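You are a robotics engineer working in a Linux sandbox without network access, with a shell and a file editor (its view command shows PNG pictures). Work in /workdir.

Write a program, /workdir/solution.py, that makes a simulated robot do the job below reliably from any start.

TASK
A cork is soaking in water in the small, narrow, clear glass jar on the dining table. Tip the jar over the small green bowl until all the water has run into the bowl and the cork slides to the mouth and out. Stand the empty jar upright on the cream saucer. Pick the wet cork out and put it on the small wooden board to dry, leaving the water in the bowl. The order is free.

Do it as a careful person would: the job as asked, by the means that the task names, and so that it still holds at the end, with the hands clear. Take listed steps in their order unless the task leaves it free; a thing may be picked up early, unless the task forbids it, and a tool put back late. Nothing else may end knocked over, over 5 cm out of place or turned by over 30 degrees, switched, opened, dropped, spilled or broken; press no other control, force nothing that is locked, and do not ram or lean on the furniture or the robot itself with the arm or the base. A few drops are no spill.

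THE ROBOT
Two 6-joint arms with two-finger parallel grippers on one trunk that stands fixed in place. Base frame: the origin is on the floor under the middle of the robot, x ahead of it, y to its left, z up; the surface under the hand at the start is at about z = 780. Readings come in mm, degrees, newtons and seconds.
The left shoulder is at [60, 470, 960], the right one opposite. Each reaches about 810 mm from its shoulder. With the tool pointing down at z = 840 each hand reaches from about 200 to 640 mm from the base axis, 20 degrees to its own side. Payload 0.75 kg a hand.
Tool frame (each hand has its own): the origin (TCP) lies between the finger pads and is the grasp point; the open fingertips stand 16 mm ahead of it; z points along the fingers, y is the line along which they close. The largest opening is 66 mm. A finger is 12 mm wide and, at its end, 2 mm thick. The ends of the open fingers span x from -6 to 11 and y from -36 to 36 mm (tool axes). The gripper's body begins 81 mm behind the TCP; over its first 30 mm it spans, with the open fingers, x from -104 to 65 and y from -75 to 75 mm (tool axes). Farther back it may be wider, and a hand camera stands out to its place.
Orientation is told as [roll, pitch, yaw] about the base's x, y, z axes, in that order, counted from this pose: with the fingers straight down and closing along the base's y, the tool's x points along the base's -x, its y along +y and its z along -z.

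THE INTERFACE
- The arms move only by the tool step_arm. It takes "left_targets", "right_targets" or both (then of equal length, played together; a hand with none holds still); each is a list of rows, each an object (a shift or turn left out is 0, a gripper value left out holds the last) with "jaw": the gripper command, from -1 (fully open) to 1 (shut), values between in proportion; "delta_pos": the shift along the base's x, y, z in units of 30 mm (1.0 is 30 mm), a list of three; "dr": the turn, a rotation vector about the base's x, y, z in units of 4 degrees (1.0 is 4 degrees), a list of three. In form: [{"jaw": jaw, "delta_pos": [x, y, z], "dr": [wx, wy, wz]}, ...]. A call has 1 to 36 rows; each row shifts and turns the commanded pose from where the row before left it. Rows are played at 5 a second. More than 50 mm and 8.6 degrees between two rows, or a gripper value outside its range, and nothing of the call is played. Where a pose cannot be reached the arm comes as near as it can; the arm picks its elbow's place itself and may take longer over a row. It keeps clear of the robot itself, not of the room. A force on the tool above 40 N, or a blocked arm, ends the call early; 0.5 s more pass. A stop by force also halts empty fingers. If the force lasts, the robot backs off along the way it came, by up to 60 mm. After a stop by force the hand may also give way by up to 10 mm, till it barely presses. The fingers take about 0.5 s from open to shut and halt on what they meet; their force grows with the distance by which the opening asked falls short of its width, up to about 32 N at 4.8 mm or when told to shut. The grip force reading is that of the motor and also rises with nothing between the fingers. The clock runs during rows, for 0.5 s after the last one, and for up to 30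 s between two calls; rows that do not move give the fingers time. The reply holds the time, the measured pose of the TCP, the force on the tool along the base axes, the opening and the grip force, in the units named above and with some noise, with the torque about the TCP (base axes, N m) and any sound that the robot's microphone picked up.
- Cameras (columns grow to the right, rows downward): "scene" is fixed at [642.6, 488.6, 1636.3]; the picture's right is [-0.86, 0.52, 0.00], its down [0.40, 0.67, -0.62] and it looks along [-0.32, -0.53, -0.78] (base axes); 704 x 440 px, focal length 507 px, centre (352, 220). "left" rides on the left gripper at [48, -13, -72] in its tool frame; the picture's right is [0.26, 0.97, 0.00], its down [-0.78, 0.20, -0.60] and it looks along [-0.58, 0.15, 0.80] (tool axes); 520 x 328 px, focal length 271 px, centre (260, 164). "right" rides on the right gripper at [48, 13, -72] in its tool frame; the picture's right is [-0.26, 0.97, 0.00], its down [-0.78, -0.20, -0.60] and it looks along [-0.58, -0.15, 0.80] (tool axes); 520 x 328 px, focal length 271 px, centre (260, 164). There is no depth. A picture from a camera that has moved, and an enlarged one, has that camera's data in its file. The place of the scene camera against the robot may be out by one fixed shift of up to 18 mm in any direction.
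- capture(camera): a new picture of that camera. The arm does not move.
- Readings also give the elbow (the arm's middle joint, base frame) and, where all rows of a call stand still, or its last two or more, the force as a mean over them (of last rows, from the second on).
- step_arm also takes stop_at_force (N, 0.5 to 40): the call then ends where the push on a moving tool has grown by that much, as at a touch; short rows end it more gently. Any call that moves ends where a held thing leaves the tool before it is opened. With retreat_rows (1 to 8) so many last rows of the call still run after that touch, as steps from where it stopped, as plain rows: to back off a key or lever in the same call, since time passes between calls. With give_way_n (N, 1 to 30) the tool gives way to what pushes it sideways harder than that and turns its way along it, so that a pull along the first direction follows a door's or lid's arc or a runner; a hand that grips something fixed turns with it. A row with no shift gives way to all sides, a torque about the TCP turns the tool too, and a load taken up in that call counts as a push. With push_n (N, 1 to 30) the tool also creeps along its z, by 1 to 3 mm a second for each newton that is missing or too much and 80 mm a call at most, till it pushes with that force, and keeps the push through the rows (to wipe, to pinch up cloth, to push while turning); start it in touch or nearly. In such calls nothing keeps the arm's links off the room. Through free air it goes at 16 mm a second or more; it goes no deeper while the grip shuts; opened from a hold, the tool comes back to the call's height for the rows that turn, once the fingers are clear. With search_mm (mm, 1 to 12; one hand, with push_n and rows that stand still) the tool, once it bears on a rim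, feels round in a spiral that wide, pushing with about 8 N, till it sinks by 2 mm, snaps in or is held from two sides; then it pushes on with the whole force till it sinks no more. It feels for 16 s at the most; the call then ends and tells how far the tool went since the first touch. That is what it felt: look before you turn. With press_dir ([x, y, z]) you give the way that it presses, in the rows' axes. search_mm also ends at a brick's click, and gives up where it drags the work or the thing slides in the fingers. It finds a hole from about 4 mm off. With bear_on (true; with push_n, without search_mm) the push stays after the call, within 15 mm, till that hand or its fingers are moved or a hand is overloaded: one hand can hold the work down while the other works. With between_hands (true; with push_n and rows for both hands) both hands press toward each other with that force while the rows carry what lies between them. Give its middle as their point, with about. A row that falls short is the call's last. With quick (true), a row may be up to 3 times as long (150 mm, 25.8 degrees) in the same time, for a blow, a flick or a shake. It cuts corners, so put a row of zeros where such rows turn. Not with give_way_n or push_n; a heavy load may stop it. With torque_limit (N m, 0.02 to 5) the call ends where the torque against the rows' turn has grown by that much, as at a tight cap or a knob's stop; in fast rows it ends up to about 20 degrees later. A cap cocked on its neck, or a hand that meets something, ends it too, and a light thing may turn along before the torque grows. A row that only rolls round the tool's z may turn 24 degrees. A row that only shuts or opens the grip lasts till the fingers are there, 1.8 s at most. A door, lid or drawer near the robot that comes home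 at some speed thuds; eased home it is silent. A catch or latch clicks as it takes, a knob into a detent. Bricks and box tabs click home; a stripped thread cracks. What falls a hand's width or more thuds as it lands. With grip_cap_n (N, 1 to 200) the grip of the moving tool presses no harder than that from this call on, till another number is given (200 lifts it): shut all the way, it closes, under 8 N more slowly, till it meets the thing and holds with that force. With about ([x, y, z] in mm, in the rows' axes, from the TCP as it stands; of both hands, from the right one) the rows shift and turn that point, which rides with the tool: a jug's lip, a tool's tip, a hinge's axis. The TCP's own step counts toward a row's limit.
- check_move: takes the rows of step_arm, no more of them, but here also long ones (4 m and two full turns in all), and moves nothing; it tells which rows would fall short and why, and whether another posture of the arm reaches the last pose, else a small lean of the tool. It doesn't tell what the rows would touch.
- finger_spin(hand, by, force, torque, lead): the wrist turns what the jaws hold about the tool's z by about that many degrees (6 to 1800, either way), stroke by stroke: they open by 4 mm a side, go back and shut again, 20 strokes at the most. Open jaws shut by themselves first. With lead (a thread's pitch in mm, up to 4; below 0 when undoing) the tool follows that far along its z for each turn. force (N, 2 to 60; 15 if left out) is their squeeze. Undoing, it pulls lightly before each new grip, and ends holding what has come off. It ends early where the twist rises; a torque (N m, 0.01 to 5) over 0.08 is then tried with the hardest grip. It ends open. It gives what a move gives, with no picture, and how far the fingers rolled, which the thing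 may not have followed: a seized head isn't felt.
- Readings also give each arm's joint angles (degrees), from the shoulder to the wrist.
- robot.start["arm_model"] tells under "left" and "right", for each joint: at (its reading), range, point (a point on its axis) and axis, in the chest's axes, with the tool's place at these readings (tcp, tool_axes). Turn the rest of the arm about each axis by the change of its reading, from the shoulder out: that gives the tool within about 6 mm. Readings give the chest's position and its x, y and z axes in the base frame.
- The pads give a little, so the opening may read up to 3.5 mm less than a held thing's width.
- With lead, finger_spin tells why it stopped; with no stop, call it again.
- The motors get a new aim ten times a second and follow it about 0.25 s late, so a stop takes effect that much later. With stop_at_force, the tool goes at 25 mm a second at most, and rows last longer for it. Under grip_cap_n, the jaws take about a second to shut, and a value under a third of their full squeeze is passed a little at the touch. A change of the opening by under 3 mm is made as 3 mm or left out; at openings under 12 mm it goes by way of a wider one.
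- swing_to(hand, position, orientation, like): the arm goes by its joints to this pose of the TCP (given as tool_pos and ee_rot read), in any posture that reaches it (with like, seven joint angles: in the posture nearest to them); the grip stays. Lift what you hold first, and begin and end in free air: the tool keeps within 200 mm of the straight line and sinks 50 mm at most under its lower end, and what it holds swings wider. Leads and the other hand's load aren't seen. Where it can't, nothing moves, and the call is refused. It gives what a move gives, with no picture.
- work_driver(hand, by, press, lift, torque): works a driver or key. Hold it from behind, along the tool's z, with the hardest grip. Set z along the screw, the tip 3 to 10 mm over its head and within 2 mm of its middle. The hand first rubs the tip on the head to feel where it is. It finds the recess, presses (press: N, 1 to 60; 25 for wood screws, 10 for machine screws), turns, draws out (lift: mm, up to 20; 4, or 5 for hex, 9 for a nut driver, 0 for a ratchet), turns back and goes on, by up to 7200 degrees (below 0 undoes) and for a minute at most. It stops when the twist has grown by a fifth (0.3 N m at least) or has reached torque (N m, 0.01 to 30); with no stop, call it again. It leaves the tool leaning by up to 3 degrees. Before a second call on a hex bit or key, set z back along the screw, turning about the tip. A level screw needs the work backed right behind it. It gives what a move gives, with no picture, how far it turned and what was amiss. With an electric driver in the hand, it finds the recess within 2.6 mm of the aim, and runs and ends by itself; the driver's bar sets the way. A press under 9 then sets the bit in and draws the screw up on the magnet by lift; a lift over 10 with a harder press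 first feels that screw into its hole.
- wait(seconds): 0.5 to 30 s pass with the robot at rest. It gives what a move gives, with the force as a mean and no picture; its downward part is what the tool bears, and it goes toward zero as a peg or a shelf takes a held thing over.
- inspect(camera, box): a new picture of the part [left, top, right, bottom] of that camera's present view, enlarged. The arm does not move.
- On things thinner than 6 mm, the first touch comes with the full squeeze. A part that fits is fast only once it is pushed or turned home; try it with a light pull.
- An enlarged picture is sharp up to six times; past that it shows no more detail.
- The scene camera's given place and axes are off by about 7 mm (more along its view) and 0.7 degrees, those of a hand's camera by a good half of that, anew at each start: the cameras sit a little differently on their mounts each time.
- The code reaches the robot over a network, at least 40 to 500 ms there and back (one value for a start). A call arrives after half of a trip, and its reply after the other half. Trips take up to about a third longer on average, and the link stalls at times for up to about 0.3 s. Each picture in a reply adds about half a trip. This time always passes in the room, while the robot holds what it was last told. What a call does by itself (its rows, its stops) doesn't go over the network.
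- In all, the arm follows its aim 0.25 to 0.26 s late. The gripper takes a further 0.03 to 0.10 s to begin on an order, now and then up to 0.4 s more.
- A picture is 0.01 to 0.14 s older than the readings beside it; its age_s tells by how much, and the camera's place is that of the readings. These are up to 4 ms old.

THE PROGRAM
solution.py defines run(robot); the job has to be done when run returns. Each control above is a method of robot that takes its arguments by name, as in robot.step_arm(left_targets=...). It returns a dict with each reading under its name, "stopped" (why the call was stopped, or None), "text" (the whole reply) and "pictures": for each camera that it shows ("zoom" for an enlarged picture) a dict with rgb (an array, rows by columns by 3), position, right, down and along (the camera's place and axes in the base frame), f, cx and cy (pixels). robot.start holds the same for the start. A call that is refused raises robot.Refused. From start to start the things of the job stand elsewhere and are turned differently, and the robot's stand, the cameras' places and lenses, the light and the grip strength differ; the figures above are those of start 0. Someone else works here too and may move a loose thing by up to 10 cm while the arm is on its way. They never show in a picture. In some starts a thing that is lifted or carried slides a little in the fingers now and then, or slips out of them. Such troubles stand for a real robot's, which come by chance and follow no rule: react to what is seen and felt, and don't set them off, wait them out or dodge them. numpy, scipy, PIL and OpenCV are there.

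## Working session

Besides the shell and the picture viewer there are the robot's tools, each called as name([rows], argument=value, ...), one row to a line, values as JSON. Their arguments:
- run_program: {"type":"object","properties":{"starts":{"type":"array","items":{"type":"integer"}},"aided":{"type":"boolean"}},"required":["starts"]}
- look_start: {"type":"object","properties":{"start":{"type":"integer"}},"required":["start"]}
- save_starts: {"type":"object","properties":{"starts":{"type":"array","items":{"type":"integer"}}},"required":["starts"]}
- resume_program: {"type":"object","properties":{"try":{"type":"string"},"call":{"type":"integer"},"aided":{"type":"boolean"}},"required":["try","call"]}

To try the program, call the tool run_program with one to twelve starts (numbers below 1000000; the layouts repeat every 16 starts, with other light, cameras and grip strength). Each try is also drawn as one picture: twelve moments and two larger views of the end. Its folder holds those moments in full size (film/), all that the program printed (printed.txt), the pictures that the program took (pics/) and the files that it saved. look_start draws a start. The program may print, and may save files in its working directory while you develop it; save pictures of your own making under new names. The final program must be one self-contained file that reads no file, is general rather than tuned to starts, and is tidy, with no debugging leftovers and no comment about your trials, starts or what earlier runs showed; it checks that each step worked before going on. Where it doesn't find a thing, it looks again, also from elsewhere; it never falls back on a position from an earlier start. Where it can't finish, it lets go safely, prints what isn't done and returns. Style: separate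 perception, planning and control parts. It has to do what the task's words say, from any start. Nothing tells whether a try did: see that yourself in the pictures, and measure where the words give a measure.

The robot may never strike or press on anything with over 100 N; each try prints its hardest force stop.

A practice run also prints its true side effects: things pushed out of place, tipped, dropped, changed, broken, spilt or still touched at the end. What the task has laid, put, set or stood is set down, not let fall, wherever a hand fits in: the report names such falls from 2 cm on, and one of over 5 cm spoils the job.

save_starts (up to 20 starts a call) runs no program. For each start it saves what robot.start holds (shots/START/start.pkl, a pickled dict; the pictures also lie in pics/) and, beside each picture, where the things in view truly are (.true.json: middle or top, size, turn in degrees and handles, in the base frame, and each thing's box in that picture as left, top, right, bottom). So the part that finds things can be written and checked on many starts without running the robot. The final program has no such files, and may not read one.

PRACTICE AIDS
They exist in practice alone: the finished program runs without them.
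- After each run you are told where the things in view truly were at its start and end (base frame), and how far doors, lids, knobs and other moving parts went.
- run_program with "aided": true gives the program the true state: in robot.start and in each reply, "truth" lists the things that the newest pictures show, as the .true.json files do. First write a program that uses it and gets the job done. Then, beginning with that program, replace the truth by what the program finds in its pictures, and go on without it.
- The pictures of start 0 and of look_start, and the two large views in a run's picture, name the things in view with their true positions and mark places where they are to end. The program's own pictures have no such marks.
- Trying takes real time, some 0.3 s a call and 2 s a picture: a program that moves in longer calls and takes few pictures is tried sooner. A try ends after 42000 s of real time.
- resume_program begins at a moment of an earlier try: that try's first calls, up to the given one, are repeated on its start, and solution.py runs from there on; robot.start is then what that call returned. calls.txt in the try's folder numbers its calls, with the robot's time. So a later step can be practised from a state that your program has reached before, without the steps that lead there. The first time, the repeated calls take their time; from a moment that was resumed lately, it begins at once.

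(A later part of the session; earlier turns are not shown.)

```bash
cd /workdir && ls -la . src dev runs && wc -l src/* && cat src/a_head.py src/b_see.py
```

```text
.:
total 76
drwxr-xr-x  8 agent agent  4096 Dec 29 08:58 .
drwxr-xr-x 22 root  root   4096 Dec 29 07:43 ..
drwxr-xr-x  2 agent agent  4096 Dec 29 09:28 dev
drwxr-xr-x  2 agent agent  4096 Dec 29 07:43 pics
drwxr-xr-x  7 agent agent  4096 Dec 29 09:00 runs
drwxr-xr-x 18 agent agent  4096 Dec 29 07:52 shots
-rw-r--r--  1 agent agent 43283 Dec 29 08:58 solution.py
drwxr-xr-x  2 agent agent  4096 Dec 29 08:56 src
drwxr-xr-x  3 agent agent  4096 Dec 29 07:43 start0

dev:
total 13972
drwxr-xr-x 2 agent agent    4096 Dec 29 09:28 .
drwxr-xr-x 8 agent agent    4096 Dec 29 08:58 ..
-rw-r--r-- 1 agent agent    1658 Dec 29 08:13 an1.py
-rw-r--r-- 1 agent agent     568 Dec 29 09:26 an_f2.py
-rw-r--r-- 1 agent agent    1129 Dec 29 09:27 an_f3.py
-rw-r--r-- 1 agent agent     552 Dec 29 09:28 an_f4.py
-rw-r--r-- 1 agent agent     988 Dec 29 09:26 an_fric.py
-rw-r--r-- 1 agent agent    1940 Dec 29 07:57 base.py
-rw-r--r-- 1 agent agent 5565612 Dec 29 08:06 big13.pkl
-rwxr-xr-x 1 agent agent     178 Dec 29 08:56 build.sh
-rw-r--r-- 1 agent agent    1525 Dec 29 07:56 camerr.py
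-rw-r--r-- 1 agent agent    1306 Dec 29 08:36 col.py
-rw-r--r-- 1 agent agent    1440 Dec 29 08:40 common.py
-rw-r--r-- 1 agent agent    1646 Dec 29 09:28 evalf.py
-rw-r--r-- 1 agent agent    1534 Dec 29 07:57 ex1.py
-rw-r--r-- 1 agent agent    5154 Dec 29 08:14 ex2.py
-rw-r--r-- 1 agent agent    2876 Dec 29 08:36 fing.py
-rw-r--r-- 1 agent agent    1177 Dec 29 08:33 flat.py
-rw-r--r-- 1 agent agent    4047 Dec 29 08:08 gt.py
-rw-r--r-- 1 agent agent    3270 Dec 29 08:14 kin.py
-rw-r--r-- 1 agent agent 2615862 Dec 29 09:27 m0.png
-rw-r--r-- 1 agent agent 2279287 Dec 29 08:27 m1.png
-rw-r--r-- 1 agent agent 1631955 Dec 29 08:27 m2.png
-rw-r--r-- 1 agent agent 1917845 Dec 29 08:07 map.pkl
-rw-r--r-- 1 agent agent  155158 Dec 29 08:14 mapembed.py
-rw-r--r-- 1 agent agent     674 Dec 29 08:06 mkmap.py
-rw-r--r-- 1 agent agent    2249 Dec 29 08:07 mkmap2.py
-rw-r--r-- 1 agent agent    3324 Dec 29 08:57 mock.py
-rw-r--r-- 1 agent agent     781 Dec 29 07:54 mont.py
-rw-r--r-- 1 agent agent     664 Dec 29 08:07 reg0.py
-rw-r--r-- 1 agent agent     803 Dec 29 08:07 reg1.py
-rw-r--r-- 1 agent agent    1181 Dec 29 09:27 replay.py
-rw-r--r-- 1 agent agent     733 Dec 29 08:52 t_core.py
-rw-r--r-- 1 agent agent    1548 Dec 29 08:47 t_fine.py
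-rw-r--r-- 1 agent agent    1474 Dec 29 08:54 t_plan.py
-rw-r--r-- 1 agent agent     737 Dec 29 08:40 t_start.py
-rw-r--r-- 1 agent agent    3800 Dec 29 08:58 z_log.py

runs:
total 28
drwxr-xr-x 7 agent agent 4096 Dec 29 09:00 .
drwxr-xr-x 8 agent agent 4096 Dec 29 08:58 ..
drwxr-xr-x 4 agent agent 4096 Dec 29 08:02 002_start13
drwxr-xr-x 4 agent agent 4096 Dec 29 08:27 003_start0
drwxr-xr-x 4 agent agent 4096 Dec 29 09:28 004_start1
drwxr-xr-x 4 agent agent 4096 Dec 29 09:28 004_start13
drwxr-xr-x 4 agent agent 4096 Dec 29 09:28 004_start8

src:
total 60
drwxr-xr-x 2 agent agent  4096 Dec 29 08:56 .
drwxr-xr-x 8 agent agent  4096 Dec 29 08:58 ..
-rw-r--r-- 1 agent agent  2641 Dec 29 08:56 a_head.py
-rw-r--r-- 1 agent agent 12692 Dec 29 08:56 b_see.py
-rw-r--r-- 1 agent agent  9122 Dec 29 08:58 c_plan.py
-rw-r--r-- 1 agent agent  6707 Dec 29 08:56 d_control.py
-rw-r--r-- 1 agent agent  8321 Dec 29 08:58 e_job.py
   87 src/a_head.py
  287 src/b_see.py
  182 src/c_plan.py
  146 src/d_control.py
  198 src/e_job.py
  900 total
"""Empty a jar of water and a cork into a bowl, stand the jar on a saucer, put the cork on a board.

Lengths are in mm and angles in degrees, in the base frame unless said otherwise.
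The arms' readings are off by several mm and degrees, differently in each posture, so every
grasp and set-down is steered by the hand's own camera from close to its final posture.
"""
from dataclasses import dataclass, replace

import cv2
import numpy as np
from scipy.optimize import least_squares
from scipy.spatial.transform import Rotation

TABLE_Z = 781.0
JAR_RADIUS, JAR_HEIGHT = 26.0, 95.0
BOWL_RADIUS, BOWL_HEIGHT, BOWL_FLOOR = 70.0, 61.0, 5.0
SAUCER_RADIUS, SAUCER_HEIGHT, SAUCER_FLOOR = 75.0, 17.0, 5.0
BOARD_SIDES, BOARD_HEIGHT = (160.0, 150.0), 20.0
CORK_RADIUS, CORK_LENGTH = 11.5, 40.0
FULL_OPENING = 66.0
WORK_AREA, WORK_RADIUS = np.array([450.0, 0.0, TABLE_Z]), 480.0
MOVED_AT_MOST = 130.0


class Trouble(Exception):
    """A step could not be done."""


class Slip(Trouble):
    """The hand lost what it held."""


# ======================================================================== geometry

UP = np.array([0.0, 0.0, 1.0])
FINGERS_DOWN = np.diag([-1.0, 1.0, -1.0])


def turn(axes, angles):
    return Rotation.from_euler(axes, angles, degrees=True).as_matrix()


def turn_by(vector):
    return Rotation.from_rotvec(vector, degrees=True).as_matrix()


def turn_between(first, second):
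    """The rotation vector that takes one orientation to the other."""
    return Rotation.from_matrix(second @ first.T).as_rotvec(degrees=True)


def tool_axes(heading, dip, roll=0.0):
    """Fingers toward the heading and dipped below level, rolled about their own axis."""
    return turn("ZY", [heading, dip - 90]) @ FINGERS_DOWN @ turn("z", roll)


def heading_of(vector):
    return np.degrees(np.arctan2(vector[1], vector[0]))


def level(heading):
    return np.array([np.cos(np.radians(heading)), np.sin(np.radians(heading)), 0.0])


def apart(first, second):
    """Distance as seen from above."""
    return np.linalg.norm(np.asarray(first)[..., :2] - np.asarray(second)[..., :2], axis=-1)


def at_height(point, z):
    return np.array([point[0], point[1], z], float)


def rings(profile, count=48):
    """Points on a solid of revolution, from its (radius, height) pairs."""
    angle = np.linspace(0, 2 * np.pi, count, endpoint=False)
    return np.vstack([np.c_[r * np.cos(angle), r * np.sin(angle), np.full(count, z)] for r, z in profile])


def lattice(xs, ys, zs):
    return np.array([[x, y, z] for x in xs for y in ys for z in zs], float)


def ramp(value, low, high):
    return np.clip((value - low) / (high - low), 0, 1)


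# ======================================================================== perception

@dataclass
class View:
    """A picture with its camera. A hand camera's view may lean about the pivot, the TCP."""
    rgb: np.ndarray
    position: np.ndarray
    axes: np.ndarray
    focal: float
    centre: np.ndarray
    free: np.ndarray
    pivot: np.ndarray = None

    @staticmethod
    def of(picture):
        rgb = np.asarray(picture["rgb"], np.float32)
        u, _, v = np.linalg.svd(np.array([picture["right"], picture["down"], picture["along"]], float))
        return View(rgb, np.array(picture["position"], float), u @ v, picture["f"],
                    np.array([picture["cx"], picture["cy"]]) - 0.5, np.ones(rgb.shape[:2], bool))

    def depth(self, points):
        return (points - self.position) @ self.axes[2]

    def project(self, points):
        local = (points - self.position) @ self.axes.T
        return local[..., :2] / np.maximum(local[..., 2:], 1.0) * self.focal + self.centre

    def scale(self, point):
        """Pixels for each mm at that point."""
        return self.focal / max(self.depth(point), 30.0)

    def leaned(self, lean):
        if self.pivot is None:
            return self
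        rotation = turn_by([lean[0], lean[1], 0.0])
        return replace(self, position=self.pivot + rotation @ (self.position - self.pivot),
                       axes=self.axes @ rotation.T)

    def shows(self, pixels):
        height, width = self.free.shape
        inside = ((pixels > 2) & (pixels < [width - 3, height - 3])).all(-1)
        return inside & lookup(self.free, pixels)

    def cover(self, points):
        """The mask of the pixels within the convex outline of the points."""
        mask = np.zeros(self.free.shape, np.uint8)
        pixels = np.clip(self.project(points), -1e4, 1e4).round().astype(np.int32)
        return cv2.fillConvexPoly(mask, cv2.convexHull(pixels), 1) > 0


def lookup(image, pixels):
    index = np.clip(pixels + 0.5, 0, [image.shape[1] - 1, image.shape[0] - 1]).astype(np.int32)
    return image[index[..., 1], index[..., 0]]


def interpolate(image, pixels):
    return cv2.remap(image, pixels.astype(np.float32), None, cv2.INTER_LINEAR, borderMode=cv2.BORDER_REPLICATE)


def blurred(image, sigma):
    return cv2.GaussianBlur(image, (0, 0), sigma)


def tints(view):
    """Log ratios of red and of blue to green, which hardly depend on the lighting."""
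    log = np.log(blurred(view.rgb, 0.8) + 4)
    return log[..., 0] - log[..., 1], log[..., 2] - log[..., 1]


# Each field is high on its thing and falls by about 1 or more across the thing's outline.

def green_field(view, near):
    red, blue = tints(view)
    return ramp(-blue, 0.42, 0.66) * ramp(-red, -0.2, -0.05)


def cream_field(view, near):
    return np.log(blurred(view.rgb[..., 2], 0.7) + 10) / 0.4


def plank_field(view, near):
    red, _ = tints(view)
    return ramp(red, 0.19, 0.29) * (1 - ramp(red, 0.45, 0.56))


def cork_field(view, near):
    red, blue = tints(view)
    return ramp(red, 0.1, 0.34) * ramp(-blue, 0.1, 0.35)


def dark_field(view, near):
    return -np.log(blurred(view.rgb.mean(2), 0.7) + 10) / 0.5


def glass_field(view, near):
    """Dimming, in the mix of colours that best cancels the cloth's pattern around the place."""
    rgb = blurred(view.rgb, 0.8)
    around = view.cover(near + rings([(110, 0)], 12)) & view.free
    if around.sum() < 200:
        around = view.free
    slopes = np.vstack([cv2.Sobel(rgb, -1, dx, 1 - dx)[around][::3] for dx in (0, 1)]).astype(float)
    colour = np.median(rgb[around][::3], axis=0)
    weight = np.ones(len(slopes))
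    for _ in range(3):
        mix = np.linalg.solve((slopes * weight[:, None]).T @ slopes + np.eye(3), colour)
        mix /= mix @ colour
        left_over = np.abs(slopes @ mix)
        weight = 1 / (1 + (left_over / (3 * np.median(left_over) + 1e-9)) ** 2)
    return -np.log(np.maximum(rgb @ mix.astype(np.float32), 0.15)) / 0.1


@dataclass(frozen=True, eq=False)
class Shape:
    """A convex model about its foot. The margin is the width (mm) compared across its outline."""
    name: str
    points: np.ndarray
    field: object
    margin: float
    least_score: float
    yaws: tuple = (0.0,)


JAR = Shape("jar", rings([(JAR_RADIUS - 1, 0), (JAR_RADIUS, 3), (JAR_RADIUS, JAR_HEIGHT)]), glass_field, 1.5, 0.5)
BOWL = Shape("bowl", rings([(BOWL_RADIUS, BOWL_HEIGHT - 1), (68, 45), (59, 25), (43, 8), (30, 0)]) * [1, 0.95, 1],
             green_field, 5.0, 0.35, (0.0, 60.0, 120.0))
SAUCER = Shape("saucer", rings([(SAUCER_RADIUS, SAUCER_HEIGHT - 1), (45, 0)]), cream_field, 5.0, 0.5)
BOARD = Shape("board", lattice([-0.5, 0.5], [-0.5, 0.5], [0.1, 0.9]) * [*BOARD_SIDES, BOARD_HEIGHT],
              plank_field, 8.0, 0.35, tuple(np.arange(0.0, 180.0, 10.0)))
CORK_BODY = rings([(CORK_RADIUS, -CORK_LENGTH / 2), (CORK_RADIUS, CORK_LENGTH / 2)], 24)
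LYING_CORK = Shape("cork", CORK_BODY[:, ::-1] + CORK_RADIUS * UP, cork_field, 2.5, 0.5,
                   tuple(np.arange(0.0, 180.0, 15.0)))
STANDING_CORK = Shape("cork", CORK_BODY + CORK_LENGTH / 2 * UP, cork_field, 2.5, 0.5)


@dataclass
class Sighting:
    """Where a thing's foot is, how well its outline matched, and how the view had to lean."""
    shape: Shape
    place: np.ndarray
    yaw: float
    score: float
    lean: np.ndarray

    @property
    def sure(self):
        return self.score >= self.shape.least_score

    def points(self):
        return self.shape.points @ turn("z", self.yaw).T + self.place


def outline(view, points, count):
    """Evenly spread points on the outline of a convex body, with their outward image normals."""
    pixels = view.project(points)
    hull = cv2.convexHull(pixels.astype(np.float32), returnPoints=False)[:, 0]
    after = np.roll(hull, -1)
    edges = pixels[after] - pixels[hull]
    lengths = np.linalg.norm(edges, axis=1) + 1e-9
    ends = np.cumsum(lengths)
    along = (np.arange(count) + 0.5) / count * ends[-1]
    edge = np.searchsorted(ends, along)
    share = ((ends[edge] - along) / lengths[edge])[:, None]
    normals = edges[edge][:, ::-1] * [1, -1] / lengths[edge][:, None]
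    return points[hull[edge]] * share + points[after[edge]] * (1 - share), normals


def match(view, field, pixels, normals, margin):
    """The mean drop of the field across the visible part of an outline, from -1 to 1."""
    inner, outer = pixels - margin * normals, pixels + margin * normals
    seen = view.shows(pixels)
    drop = np.clip(lookup(field, inner) - lookup(field, outer), -1, 1)
    return (drop * seen).sum(-1) / np.maximum(seen.sum(-1), 0.55 * seen.shape[-1])


def search(view, shape, field, near, radius, lean):
    """The best matching place and yaw on a grid around a place."""
    view = view.leaned(lean)
    step = max(shape.margin, 0.7 / view.scale(near))
    cell = np.arange(-5.5, 6) * step
    offsets = lattice(cell, cell, [0])
    cells = np.arange(-np.ceil(radius / step / 12), np.ceil(radius / step / 12) + 1) * 12 * step
    margin = max(1.5, shape.margin * view.scale(near))
    field = blurred(field, margin / 3)
    best = Sighting(shape, near, 0.0, -1.0, lean)
    for yaw in shape.yaws:
        body = shape.points @ turn("z", yaw).T
        for middle in near + lattice(cells, cells, [0]):
            within = apart(middle + offsets, near) <= radius
            if not within.any() or view.depth(middle + body).min() < 20:
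                continue
            points, normals = outline(view, middle + body, 48)
            scores = match(view, field, view.project(points + offsets[within, None]), normals, margin)
            if scores.max() > best.score:
                best = Sighting(shape, middle + offsets[within][scores.argmax()], yaw, scores.max(), lean)
    return best


def edges_near(view, field, pixels, normals, reach):
    """Along each normal, the steepest drop of the field: its pixel, and a weight from 0 to 1."""
    steps = np.linspace(-reach, reach, 2 * int(2 * reach) + 1)
    profiles = interpolate(field, pixels[:, None] + steps[:, None] * normals[:, None])
    drops = -np.gradient(cv2.GaussianBlur(profiles, (9, 1), 1.5), steps, axis=1)
    pick = (np.minimum(drops, 1.0) * (1 - 0.5 * (steps / reach) ** 2) + 0.01 * drops).argmax(1)
    found = pixels + steps[pick, None] * normals
    return found, ramp(drops[np.arange(len(pick)), pick], 0.02, 0.2) * view.shows(found) * view.shows(pixels)


def refine(view, field, guess, height_doubt, lean_doubt):
    """Fit place, yaw and the view's lean to the edges along the outline."""
    shape = guess.shape
    start = np.r_[guess.place, guess.yaw, guess.lean]
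    doubt = np.array([30, 30, height_doubt, 40, lean_doubt, lean_doubt])
    margin = max(1.5, shape.margin * view.scale(guess.place))
    state = start
    for reach in (2 * margin + 3, margin + 2, margin / 2 + 2, 2.5):
        leaned, rotation = view.leaned(state[4:]), turn("z", state[3])
        points, normals = outline(leaned, shape.points @ rotation.T + state[:3], 120)
        found, weight = edges_near(view, field, leaned.project(points), normals, reach)
        body = (points - state[:3]) @ rotation

        def misfit(x):
            pixels = view.leaned(x[4:]).project(body @ turn("z", x[3]).T + x[:3])
            miss = ((pixels - found) * normals).sum(1) / (reach / 3)
            return np.r_[weight * miss / np.sqrt(1 + miss ** 2) * 0.8, (x - start) / doubt]

        state = least_squares(misfit, state, x_scale=doubt, max_nfev=12).x
    fitted = Sighting(shape, state[:3], state[3], 0.0, state[4:])
    leaned = view.leaned(fitted.lean)
    points, normals = outline(leaned, fitted.points(), 120)
    fitted.score = match(view, field, leaned.project(points), normals, margin)
    return fitted


def find(view, shape, near, radius, lean=(0.0, 0.0), height_doubt=8.0, lean_doubt=2.5):
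    """The best sighting of the shape within the radius, whatever its score."""
    if shape is JAR:
        view = replace(view, free=view.free & (tints(view)[0] < 0.4) & (green_field(view, near) < 0.5))
    field = shape.field(view, near).astype(np.float32)
    guess = search(view, shape, field, near, radius, np.asarray(lean, float))
    return refine(view, field, guess, height_doubt, lean_doubt) if guess.score > 0 else guess


def cork_share(view, points):
    """How much of the picture within the points' outline has the colour of cork."""
    return cork_field(view, None)[view.cover(points) & view.free].mean()


# One finger's visible edge in tool axes, y counted from its pad: back, tip, tip, back.
FINGER_EDGE = np.array([[25.1, 28.8, -57.0], [11.3, -0.2, 11.9], [1.4, -0.4, 11.2], [-23.2, 6.4, -57.0]])


def finger_edges(opening):
    edge = FINGER_EDGE + [0, opening / 2, 0]
    return [edge * [1, side, 1] for side in (-1, 1)]


def without_fingers(view, axes, opening):
    """The mask of the pixels that the fingers do not hide."""
    hidden = np.zeros(view.free.shape, np.uint8)
    for edge in finger_edges(opening):
        far_corner = np.array([edge[3, 0], 3 * edge[0, 1], edge[3, 2]])
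        hidden |= view.cover(np.vstack([edge, far_corner]) @ axes.T + view.pivot)
    return cv2.dilate(hidden, np.ones((13, 13), np.uint8)) == 0


def mount_shift(view, axes, opening):
    """How far the camera truly sits from its given place (tool axes), and how well the fingertips matched."""
    points, tangents = [], []
    for side, edge in zip((1, -1), finger_edges(opening)):
        for start, end, first, last in ((1, 0, 0.02, 0.3), (1, 2, 0.15, 0.85), (2, 3, 0.02, 0.3)):
            points.append(edge[start] + np.linspace(first, last, 14)[:, None] * (edge[end] - edge[start]))
            tangents.append(np.tile((edge[end] - edge[start]) * side * np.sign(end - start), (14, 1)))
    points = np.vstack(points) @ axes.T + view.pivot
    tangents = view.project(points + 0.01 * np.vstack(tangents) @ axes.T) - view.project(points)
    normals = tangents[:, ::-1] * [1, -1] / np.linalg.norm(tangents, axis=1)[:, None]
    field = dark_field(view, None).astype(np.float32)
    across = np.arange(-8.0, 8.1, 1.0)
    shifts = lattice(across, across, np.arange(-21.0, 21.1, 1.5)) @ view.axes
    shift = shifts[match(view, blurred(field, 1.0), view.project(points - shifts[:, None]), normals, 3.0).argmax()]
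    for reach in (5.0, 3.0):
        found, weight = edges_near(view, -blurred(view.rgb.mean(2), 0.7) / 30, view.project(points - shift),
                                   normals, reach)
        shift = least_squares(lambda x: weight * ((view.project(points - x) - found) * normals).sum(1),
                              shift, loss="cauchy").x
    return axes.T @ shift, match(view, field, view.project(points - shift), normals, 3.0)
```

```bash
cd /workdir && cat src/c_plan.py src/d_control.py
```

```text
# ======================================================================== planning

class Kinematics:
    """One six-joint arm in closed form. The bend is the sign of the wrist's pitch."""
    LEVEL = tool_axes(0, 0)

    def __init__(self, start, side):
        model = start["arm_model"][side]
        point = np.array(model["point"])
        upper_arm, outward = point[3] - point[1], level(heading_of(model["tcp"] - point[1]))
        self.shoulder = point[1] + start["chest position"]
        self.upper = np.linalg.norm(upper_arm)
        self.fore = np.linalg.norm(point[5] - point[3])
        self.hand = np.linalg.norm(model["tcp"] - point[5])
        self.crank = np.degrees(np.arctan2(upper_arm @ outward, upper_arm[2])) - model["at"][1]
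        self.mirror = -np.sign(model["axis"][0][2])
        self.signs = np.array([-self.mirror, 1, 1, -self.mirror, 1, -self.mirror])
        self.limits = np.delete(model["range"], 2, axis=0)

    def bearing(self, place):
        return heading_of(place - self.shoulder)

    def wrist(self, position, axes):
        return position - self.hand * axes[:, 2] - self.shoulder

    def joints(self, position, axes, bend):
        """The joint angles for a pose, or for the nearest one when it is too far."""
        wrist = self.wrist(position, axes)
        span = np.linalg.norm(wrist)
        yaw, chord = heading_of(wrist), np.degrees(np.arccos(wrist[2] / span))
        at_shoulder, at_wrist = (np.degrees(np.arccos(np.clip((a * a + span ** 2 - b * b) / (2 * a * span), -1, 1)))
                                 for a, b in ((self.upper, self.fore), (self.fore, self.upper)))
        rest = turn("ZY", [yaw, chord + at_wrist - 90]).T @ axes @ self.LEVEL.T
        wrist_angles = np.degrees([np.arctan2(bend * rest[1, 0], -bend * rest[2, 0]),
                                   bend * np.arccos(np.clip(rest[0, 0], -1, 1)),
                                   np.arctan2(bend * rest[0, 1], bend * rest[0, 2])])
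        arm_angles = [yaw, chord - at_shoulder - self.crank, at_shoulder + at_wrist + self.crank]
        return np.r_[arm_angles, wrist_angles] * self.signs

    def pose(self, joints):
        q = joints * self.signs
        upper, fore = turn("ZY", [q[0], q[1] + self.crank - 90]), turn("ZY", [q[0], q[1] + q[2] - 90])
        axes = fore @ turn("XYX", q[3:]) @ self.LEVEL
        return self.shoulder + self.upper * upper[:, 0] + self.fore * fore[:, 0] + self.hand * axes[:, 2], axes

    def slack(self, position, axes, bend):
        """How far a pose is from joint limits, a straight wrist and a stretched elbow; below 0 is out of reach."""
        joints = self.joints(position, axes, bend)
        stretch = self.upper + self.fore - np.linalg.norm(self.wrist(position, axes))
        return min((joints - self.limits[:, 0]).min(), (self.limits[:, 1] - joints).min(),
                   abs(joints[4]) - 5, stretch - 3)


JAR_BEND, CORK_BEND = -1, 1
JAR_DIP, JAR_GRIP_HEIGHT = 33.0, 65.0
SWERVES = (20, 25, 30, 15, 35, 12, 40, 50)
CORK_OPENING = 38.0
FINGERTIP = 16.0

GRIPPER_BODY = np.vstack([lattice([-25, 25], np.linspace(-75, 75, 7), [-81, -111]),
                          lattice([-95, -60], [-24, 0, 24], [-81]), lattice([-104], [-24, 0, 24], [-102, -111]),
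                          lattice([45, 65], [-30, 0, 30], [-66, -81, -111])])
GRIPPED_JAR = (rings([(JAR_RADIUS, z) for z in np.linspace(0, JAR_HEIGHT, 5)], 16)
               - JAR_GRIP_HEIGHT * UP) @ tool_axes(0, JAR_DIP, 180)


def hand_points(opening):
    """Points on the fingers' backs and the gripper's body, in tool axes."""
    fingers = [lattice(np.interp(z, [-57, FINGERTIP], [24, 6]) * np.array([-1, 1]),
                       (opening / 2 + np.interp(z, [-57, FINGERTIP], [29, 2])) * np.array([-1, 1]), [z])
               for z in np.linspace(FINGERTIP, -57, 6)]
    return np.vstack(fingers + [GRIPPER_BODY])


def headroom(points, things):
    """The least height of the points over the table and the things, which are taken a little wider."""
    ground = np.zeros(len(points))
    for thing in things:
        radius, height = apart(thing.shape.points, 0 * UP).max(), thing.shape.points[:, 2].max()
        ground = np.maximum(ground, np.interp(apart(points, thing.place), [radius + 15, radius + 40], [height, 0]))
    return (points[:, 2] - TABLE_Z - ground).min()


def jar_axes(kin, place, swerve, dip=JAR_DIP, roll=0.0):
    """The side grip, camera uppermost. The swerve from the shoulder's bearing keeps the wrist bent."""
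    return tool_axes(kin.bearing(place) + kin.mirror * swerve, dip, 180 + kin.mirror * roll)


def drawn_in(kin, position, axes, bend):
    """The pose, brought as much nearer to the shoulder as it takes to reach it with ease."""
    for back in range(0, 130, 10):
        nearer = position - back * level(kin.bearing(position))
        if kin.slack(nearer, axes, bend) > 8:
            return nearer, axes
    return position, axes


def upright_jar_pose(kin, foot, height, things):
    """The hand's pose that much over its grip on a jar standing at the foot."""
    position = foot + JAR_GRIP_HEIGHT * UP

    def merit(swerve):
        axes = jar_axes(kin, foot, swerve)
        slack = min(kin.slack(position + lift * UP, axes, JAR_BEND) for lift in (0, 100))
        return min(slack, headroom(hand_points(FULL_OPENING) @ axes.T + position, things), 12)

    axes = jar_axes(kin, foot, max(SWERVES, key=merit))
    return drawn_in(kin, position + height * UP, axes, JAR_BEND) if height > 60 else (position + height * UP, axes)


def pour_pose(kin, bowl, swerve, roll, last_dip):
    """The lowest safe pose at that roll with the jar's lip near the middle of the bowl."""
    jar_up = tool_axes(0, JAR_DIP, 180)[2]
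    dip = np.interp(roll, [60, 175], [JAR_DIP, last_dip])
    axes = jar_axes(kin, bowl.place, swerve, dip, roll)
    tilt = np.arccos(min(1.0, (axes @ jar_up)[2]))
    flow = level(heading_of(jar_axes(kin, bowl.place, swerve, dip, max(roll, 60)) @ jar_up))
    lip = (JAR_HEIGHT - JAR_GRIP_HEIGHT) * axes @ jar_up + JAR_RADIUS * (flow * np.cos(tilt) - UP * np.sin(tilt))
    position = bowl.place + flow * np.interp(np.degrees(tilt), [0, 70], [JAR_RADIUS, -10]) - lip
    points = np.vstack([hand_points(2 * JAR_RADIUS), GRIPPED_JAR]) @ axes.T + position
    rim_error = bowl.place[2] - TABLE_Z
    return position + (20 + rim_error - headroom(points, [bowl])) * UP, axes


def pour_path(kin, bowl, last_dip=10.0):
    """Poses, one for each row, that turn the jar mouth down: slowly while the water runs."""
    def slack(swerve):
        return min(min(kin.slack(*pour_pose(kin, bowl, swerve, roll, last_dip), JAR_BEND)
                       for roll in np.linspace(0, 175, 8)), 10)

    swerve = max(SWERVES, key=slack)
    if slack(swerve) < 0:
        raise Trouble("the bowl is out of reach for pouring")
    rolls = np.r_[np.arange(0, 70, 7), np.arange(70, 130, 3), np.linspace(130, 175, 10)]
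    return [pour_pose(kin, bowl, swerve, roll, last_dip) for roll in rolls]


def steep_axes(kin, place, heading, tilt):
    """Fingers down with the tool's x against the heading, then tilted away from the shoulder."""
    return turn_by(level(kin.bearing(place) - 90) * tilt) @ tool_axes(heading, 90)


def least_tilt(kin, place, heading):
    """The steepest orientation that reaches the place and the air above it with ease."""
    for tilt in range(0, 45, 3):
        axes = steep_axes(kin, place, heading, tilt)
        if min(kin.slack(place + lift * UP, axes, CORK_BEND) for lift in (0, 130)) > 8:
            break
    return axes


def overhead_pose(kin, place, height, heading=None):
    """A pose that much over the place, drawn back so that the fingers do not hide it."""
    heading = kin.bearing(place) if heading is None else heading
    position = place + height * UP - level(heading) * 0.4 * max(0.0, height - 60)
    return position, least_tilt(kin, place, heading)


def cork_heading(kin, cork):
    """Along the cork, by the end that needs the smaller turn of the wrist."""
    bearing = kin.bearing(cork.place)
    return bearing + (cork.yaw - bearing + 90) % 180 - 90 if cork.shape is LYING_CORK else bearing


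def cork_grip_point(cork, axes, bowl):
    """The cork's middle; in the bowl, shifted inward as far as the outer finger still passes the cork."""
    middle = cork.points().mean(0)
    if apart(middle, bowl.place) > BOWL_RADIUS:
        return middle
    along, across = (level(heading_of(axes[:, k])) for k in (0, 1))
    inward, play = bowl.place - middle, CORK_OPENING / 2 - CORK_RADIUS - 4
    return middle + across * np.clip(inward @ across / 3, -play, play) + along * np.clip(inward @ along / 3, -4, 4)


def straight(start, end, speed, spin):
    """Poses, one for each row, that ease along a straight line. Speed and spin are for a row."""
    shift, twist = end[0] - start[0], turn_between(start[1], end[1])
    count = int(np.ceil(max(np.linalg.norm(shift) / speed, np.linalg.norm(twist) / spin, 0.1)))
    shares = np.sin(np.arange(1, count + 1) / count * np.pi / 2) ** 2
    return [(start[0] + share * shift, turn_by(share * twist) @ start[1]) for share in shares]


# ======================================================================== control

JOINT_PLAY = np.array([0.35, 0.9, 0.5, 0.35, 0.3, 0.35])


class Arm:
    """One arm with its gripper and camera.

    Each joint is aimed past its goal: by its play in the way it is going, to overcome friction,
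    and by a trim that is learned from where the last free move ended.
    """

    def __init__(self, robot, side):
        self.robot, self.side = robot, side
        self.kin = Kinematics(robot.start, side)
        self.held_width = None
        self.jaw = -1.0
        self.read(robot.start)
        self.aim_afresh(self.pose)
        camera = View.of(robot.start["pictures"][side])
        self.camera_place, self.camera_axes = self.axes.T @ (camera.position - self.position), camera.axes @ self.axes
        self.camera_shift, self.camera_score = np.zeros(3), 0.6

    @property
    def pose(self):
        return self.position, self.axes

    def read(self, reply):
        self.position = np.array(reply[f"{self.side}_tool_pos"], float)
        self.axes = turn("xyz", reply[f"{self.side}_ee_rot"]) @ FINGERS_DOWN
        self.opening = reply[f"{self.side}_gripper_width"]
        self.bend = 1 if reply[f"{self.side}_joint angles"][5] >= 0 else -1

    def aim_afresh(self, pose):
        self.aim = self.goal = pose
        self.way, self.trim = np.zeros(6), np.zeros(6)

    def rows_to(self, aim):
        shift, twist = aim[0] - self.aim[0], turn_between(self.aim[1], aim[1])
        count = 1 + int(max(np.linalg.norm(shift) / 49, np.linalg.norm(twist) / 8.5))
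        self.aim = aim
        return [{"jaw": self.jaw, "delta_pos": list(shift / count / 30), "dr": list(twist / count / 4)}] * count

    def play(self, rows, **options):
        for first in range(0, len(rows), 36):
            reply = self.robot.step_arm(**{f"{self.side}_targets": rows[first:first + 36]}, **options)
            self.read(reply)
            if reply["stopped"]:
                self.aim_afresh(self.pose)
            if self.held_width and self.opening < self.held_width - 6:
                self.held_width = None
                raise Slip(f"the {self.side} hand lost its hold")
            if reply["stopped"]:
                raise Trouble(f"the {self.side} arm was stopped: {reply['stopped']}")

    def follow(self, poses, in_free_air=True):
        rows, passed = [], self.kin.joints(*self.pose, self.bend)
        for pose in poses:
            if self.kin.slack(*pose, self.bend) < -3:
                raise Trouble(f"the {self.side} arm cannot reach that far")
        for pose in poses:
            joints = self.kin.joints(*pose, self.bend)
            moving = np.abs(joints - passed) > 0.1
            self.way = np.where(moving, np.sign(joints - passed), self.way)
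            passed = np.where(moving, joints, passed)
            rows += self.rows_to(self.kin.pose(joints + self.trim + self.way * JOINT_PLAY))
        self.goal = poses[-1]
        self.play(rows + [{"jaw": self.jaw}])
        if in_free_air:
            self.trim += np.clip(joints - self.kin.joints(*self.pose, self.bend), -2, 2)

    def move(self, position, axes, speed=28.0, in_free_air=True):
        self.follow(straight(self.pose, (position, axes), speed, speed / 5), in_free_air)

    def settle(self, position, axes, tolerance):
        """Move, and correct till the readings agree with the goal."""
        for _ in range(3):
            self.move(position, axes)
            if np.linalg.norm(self.position - position) < tolerance:
                break

    def descend(self, position, axes, speed=14.0):
        """First across to above the goal, then straight down."""
        if apart(position, self.position) > 2 or np.linalg.norm(turn_between(self.axes, axes)) > 3:
            self.settle(at_height(position, max(position[2], self.position[2])), axes, 2.0)
        self.move(position, axes, speed)

    def rise(self, z):
        if self.position[2] < z - 5:
            self.move(at_height(self.position, z), self.axes, 18.0)

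    def travel(self, position, axes, bend):
        """Go to a pose in free air, by way of the joints if the wrist has to bend the other way."""
        if bend == self.bend:
            self.rise(position[2] - 50)
            self.move(position, axes)
            return
        self.rise(TABLE_Z + 240)
        position = at_height(position, max(position[2], TABLE_Z + 240))
        angles = Rotation.from_matrix(axes @ FINGERS_DOWN).as_euler("xyz", degrees=True)
        like = np.insert(self.kin.joints(position, axes, bend), 2, 0.0)
        before = self.kin.joints(*self.pose, self.bend)
        self.read(self.robot.swing_to(hand=self.side, position=list(position), orientation=list(angles),
                                      like=list(like)))
        self.aim_afresh((position, axes))
        self.way = np.sign(np.delete(like, 2) - before)
        self.trim = np.delete(like, 2) - self.kin.joints(*self.pose, self.bend) - self.way * JOINT_PLAY

    def touch_down(self, lowest_z):
        """Sink in short steps till the hand no longer follows. Tells whether it touched."""
        position, axes = self.goal
        slack = self.position[2] - position[2]
        while position[2] > lowest_z + 0.5:
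            position = at_height(position, max(position[2] - 4, lowest_z))
            self.follow([(position, axes)], in_free_air=False)
            if self.position[2] - position[2] > min(slack, 1.0) + 3.0:
                return True
        return False

    def open(self, opening=FULL_OPENING):
        self.held_width = None
        self.jaw = 1 - 2 * opening / FULL_OPENING
        self.play([{"jaw": self.jaw}] * 2)

    def grip(self, force, width):
        """Shut the fingers. Tells whether they met something of that width."""
        self.jaw = 1.0
        self.play([{"jaw": self.jaw}] * 3, grip_cap_n=force)
        if width - 8 < self.opening < width + 4:
            self.held_width = self.opening
        return self.held_width is not None

    def view(self):
        """A picture from the hand. The open fingers in it tell how the camera sits on its mount."""
        view = View.of(self.robot.capture(camera=self.side)["pictures"][self.side])
        axes = view.axes.T @ self.camera_axes
        view.pivot = view.position - axes @ self.camera_place
        if self.camera_score < 0.93 and self.opening > FULL_OPENING - 2:
            shift, score = mount_shift(view, axes, self.opening)
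            if score > self.camera_score:
                self.camera_shift, self.camera_score = shift, score
        view.position = view.position + axes @ self.camera_shift
        view.free = without_fingers(view, axes, self.opening)
        return view
```

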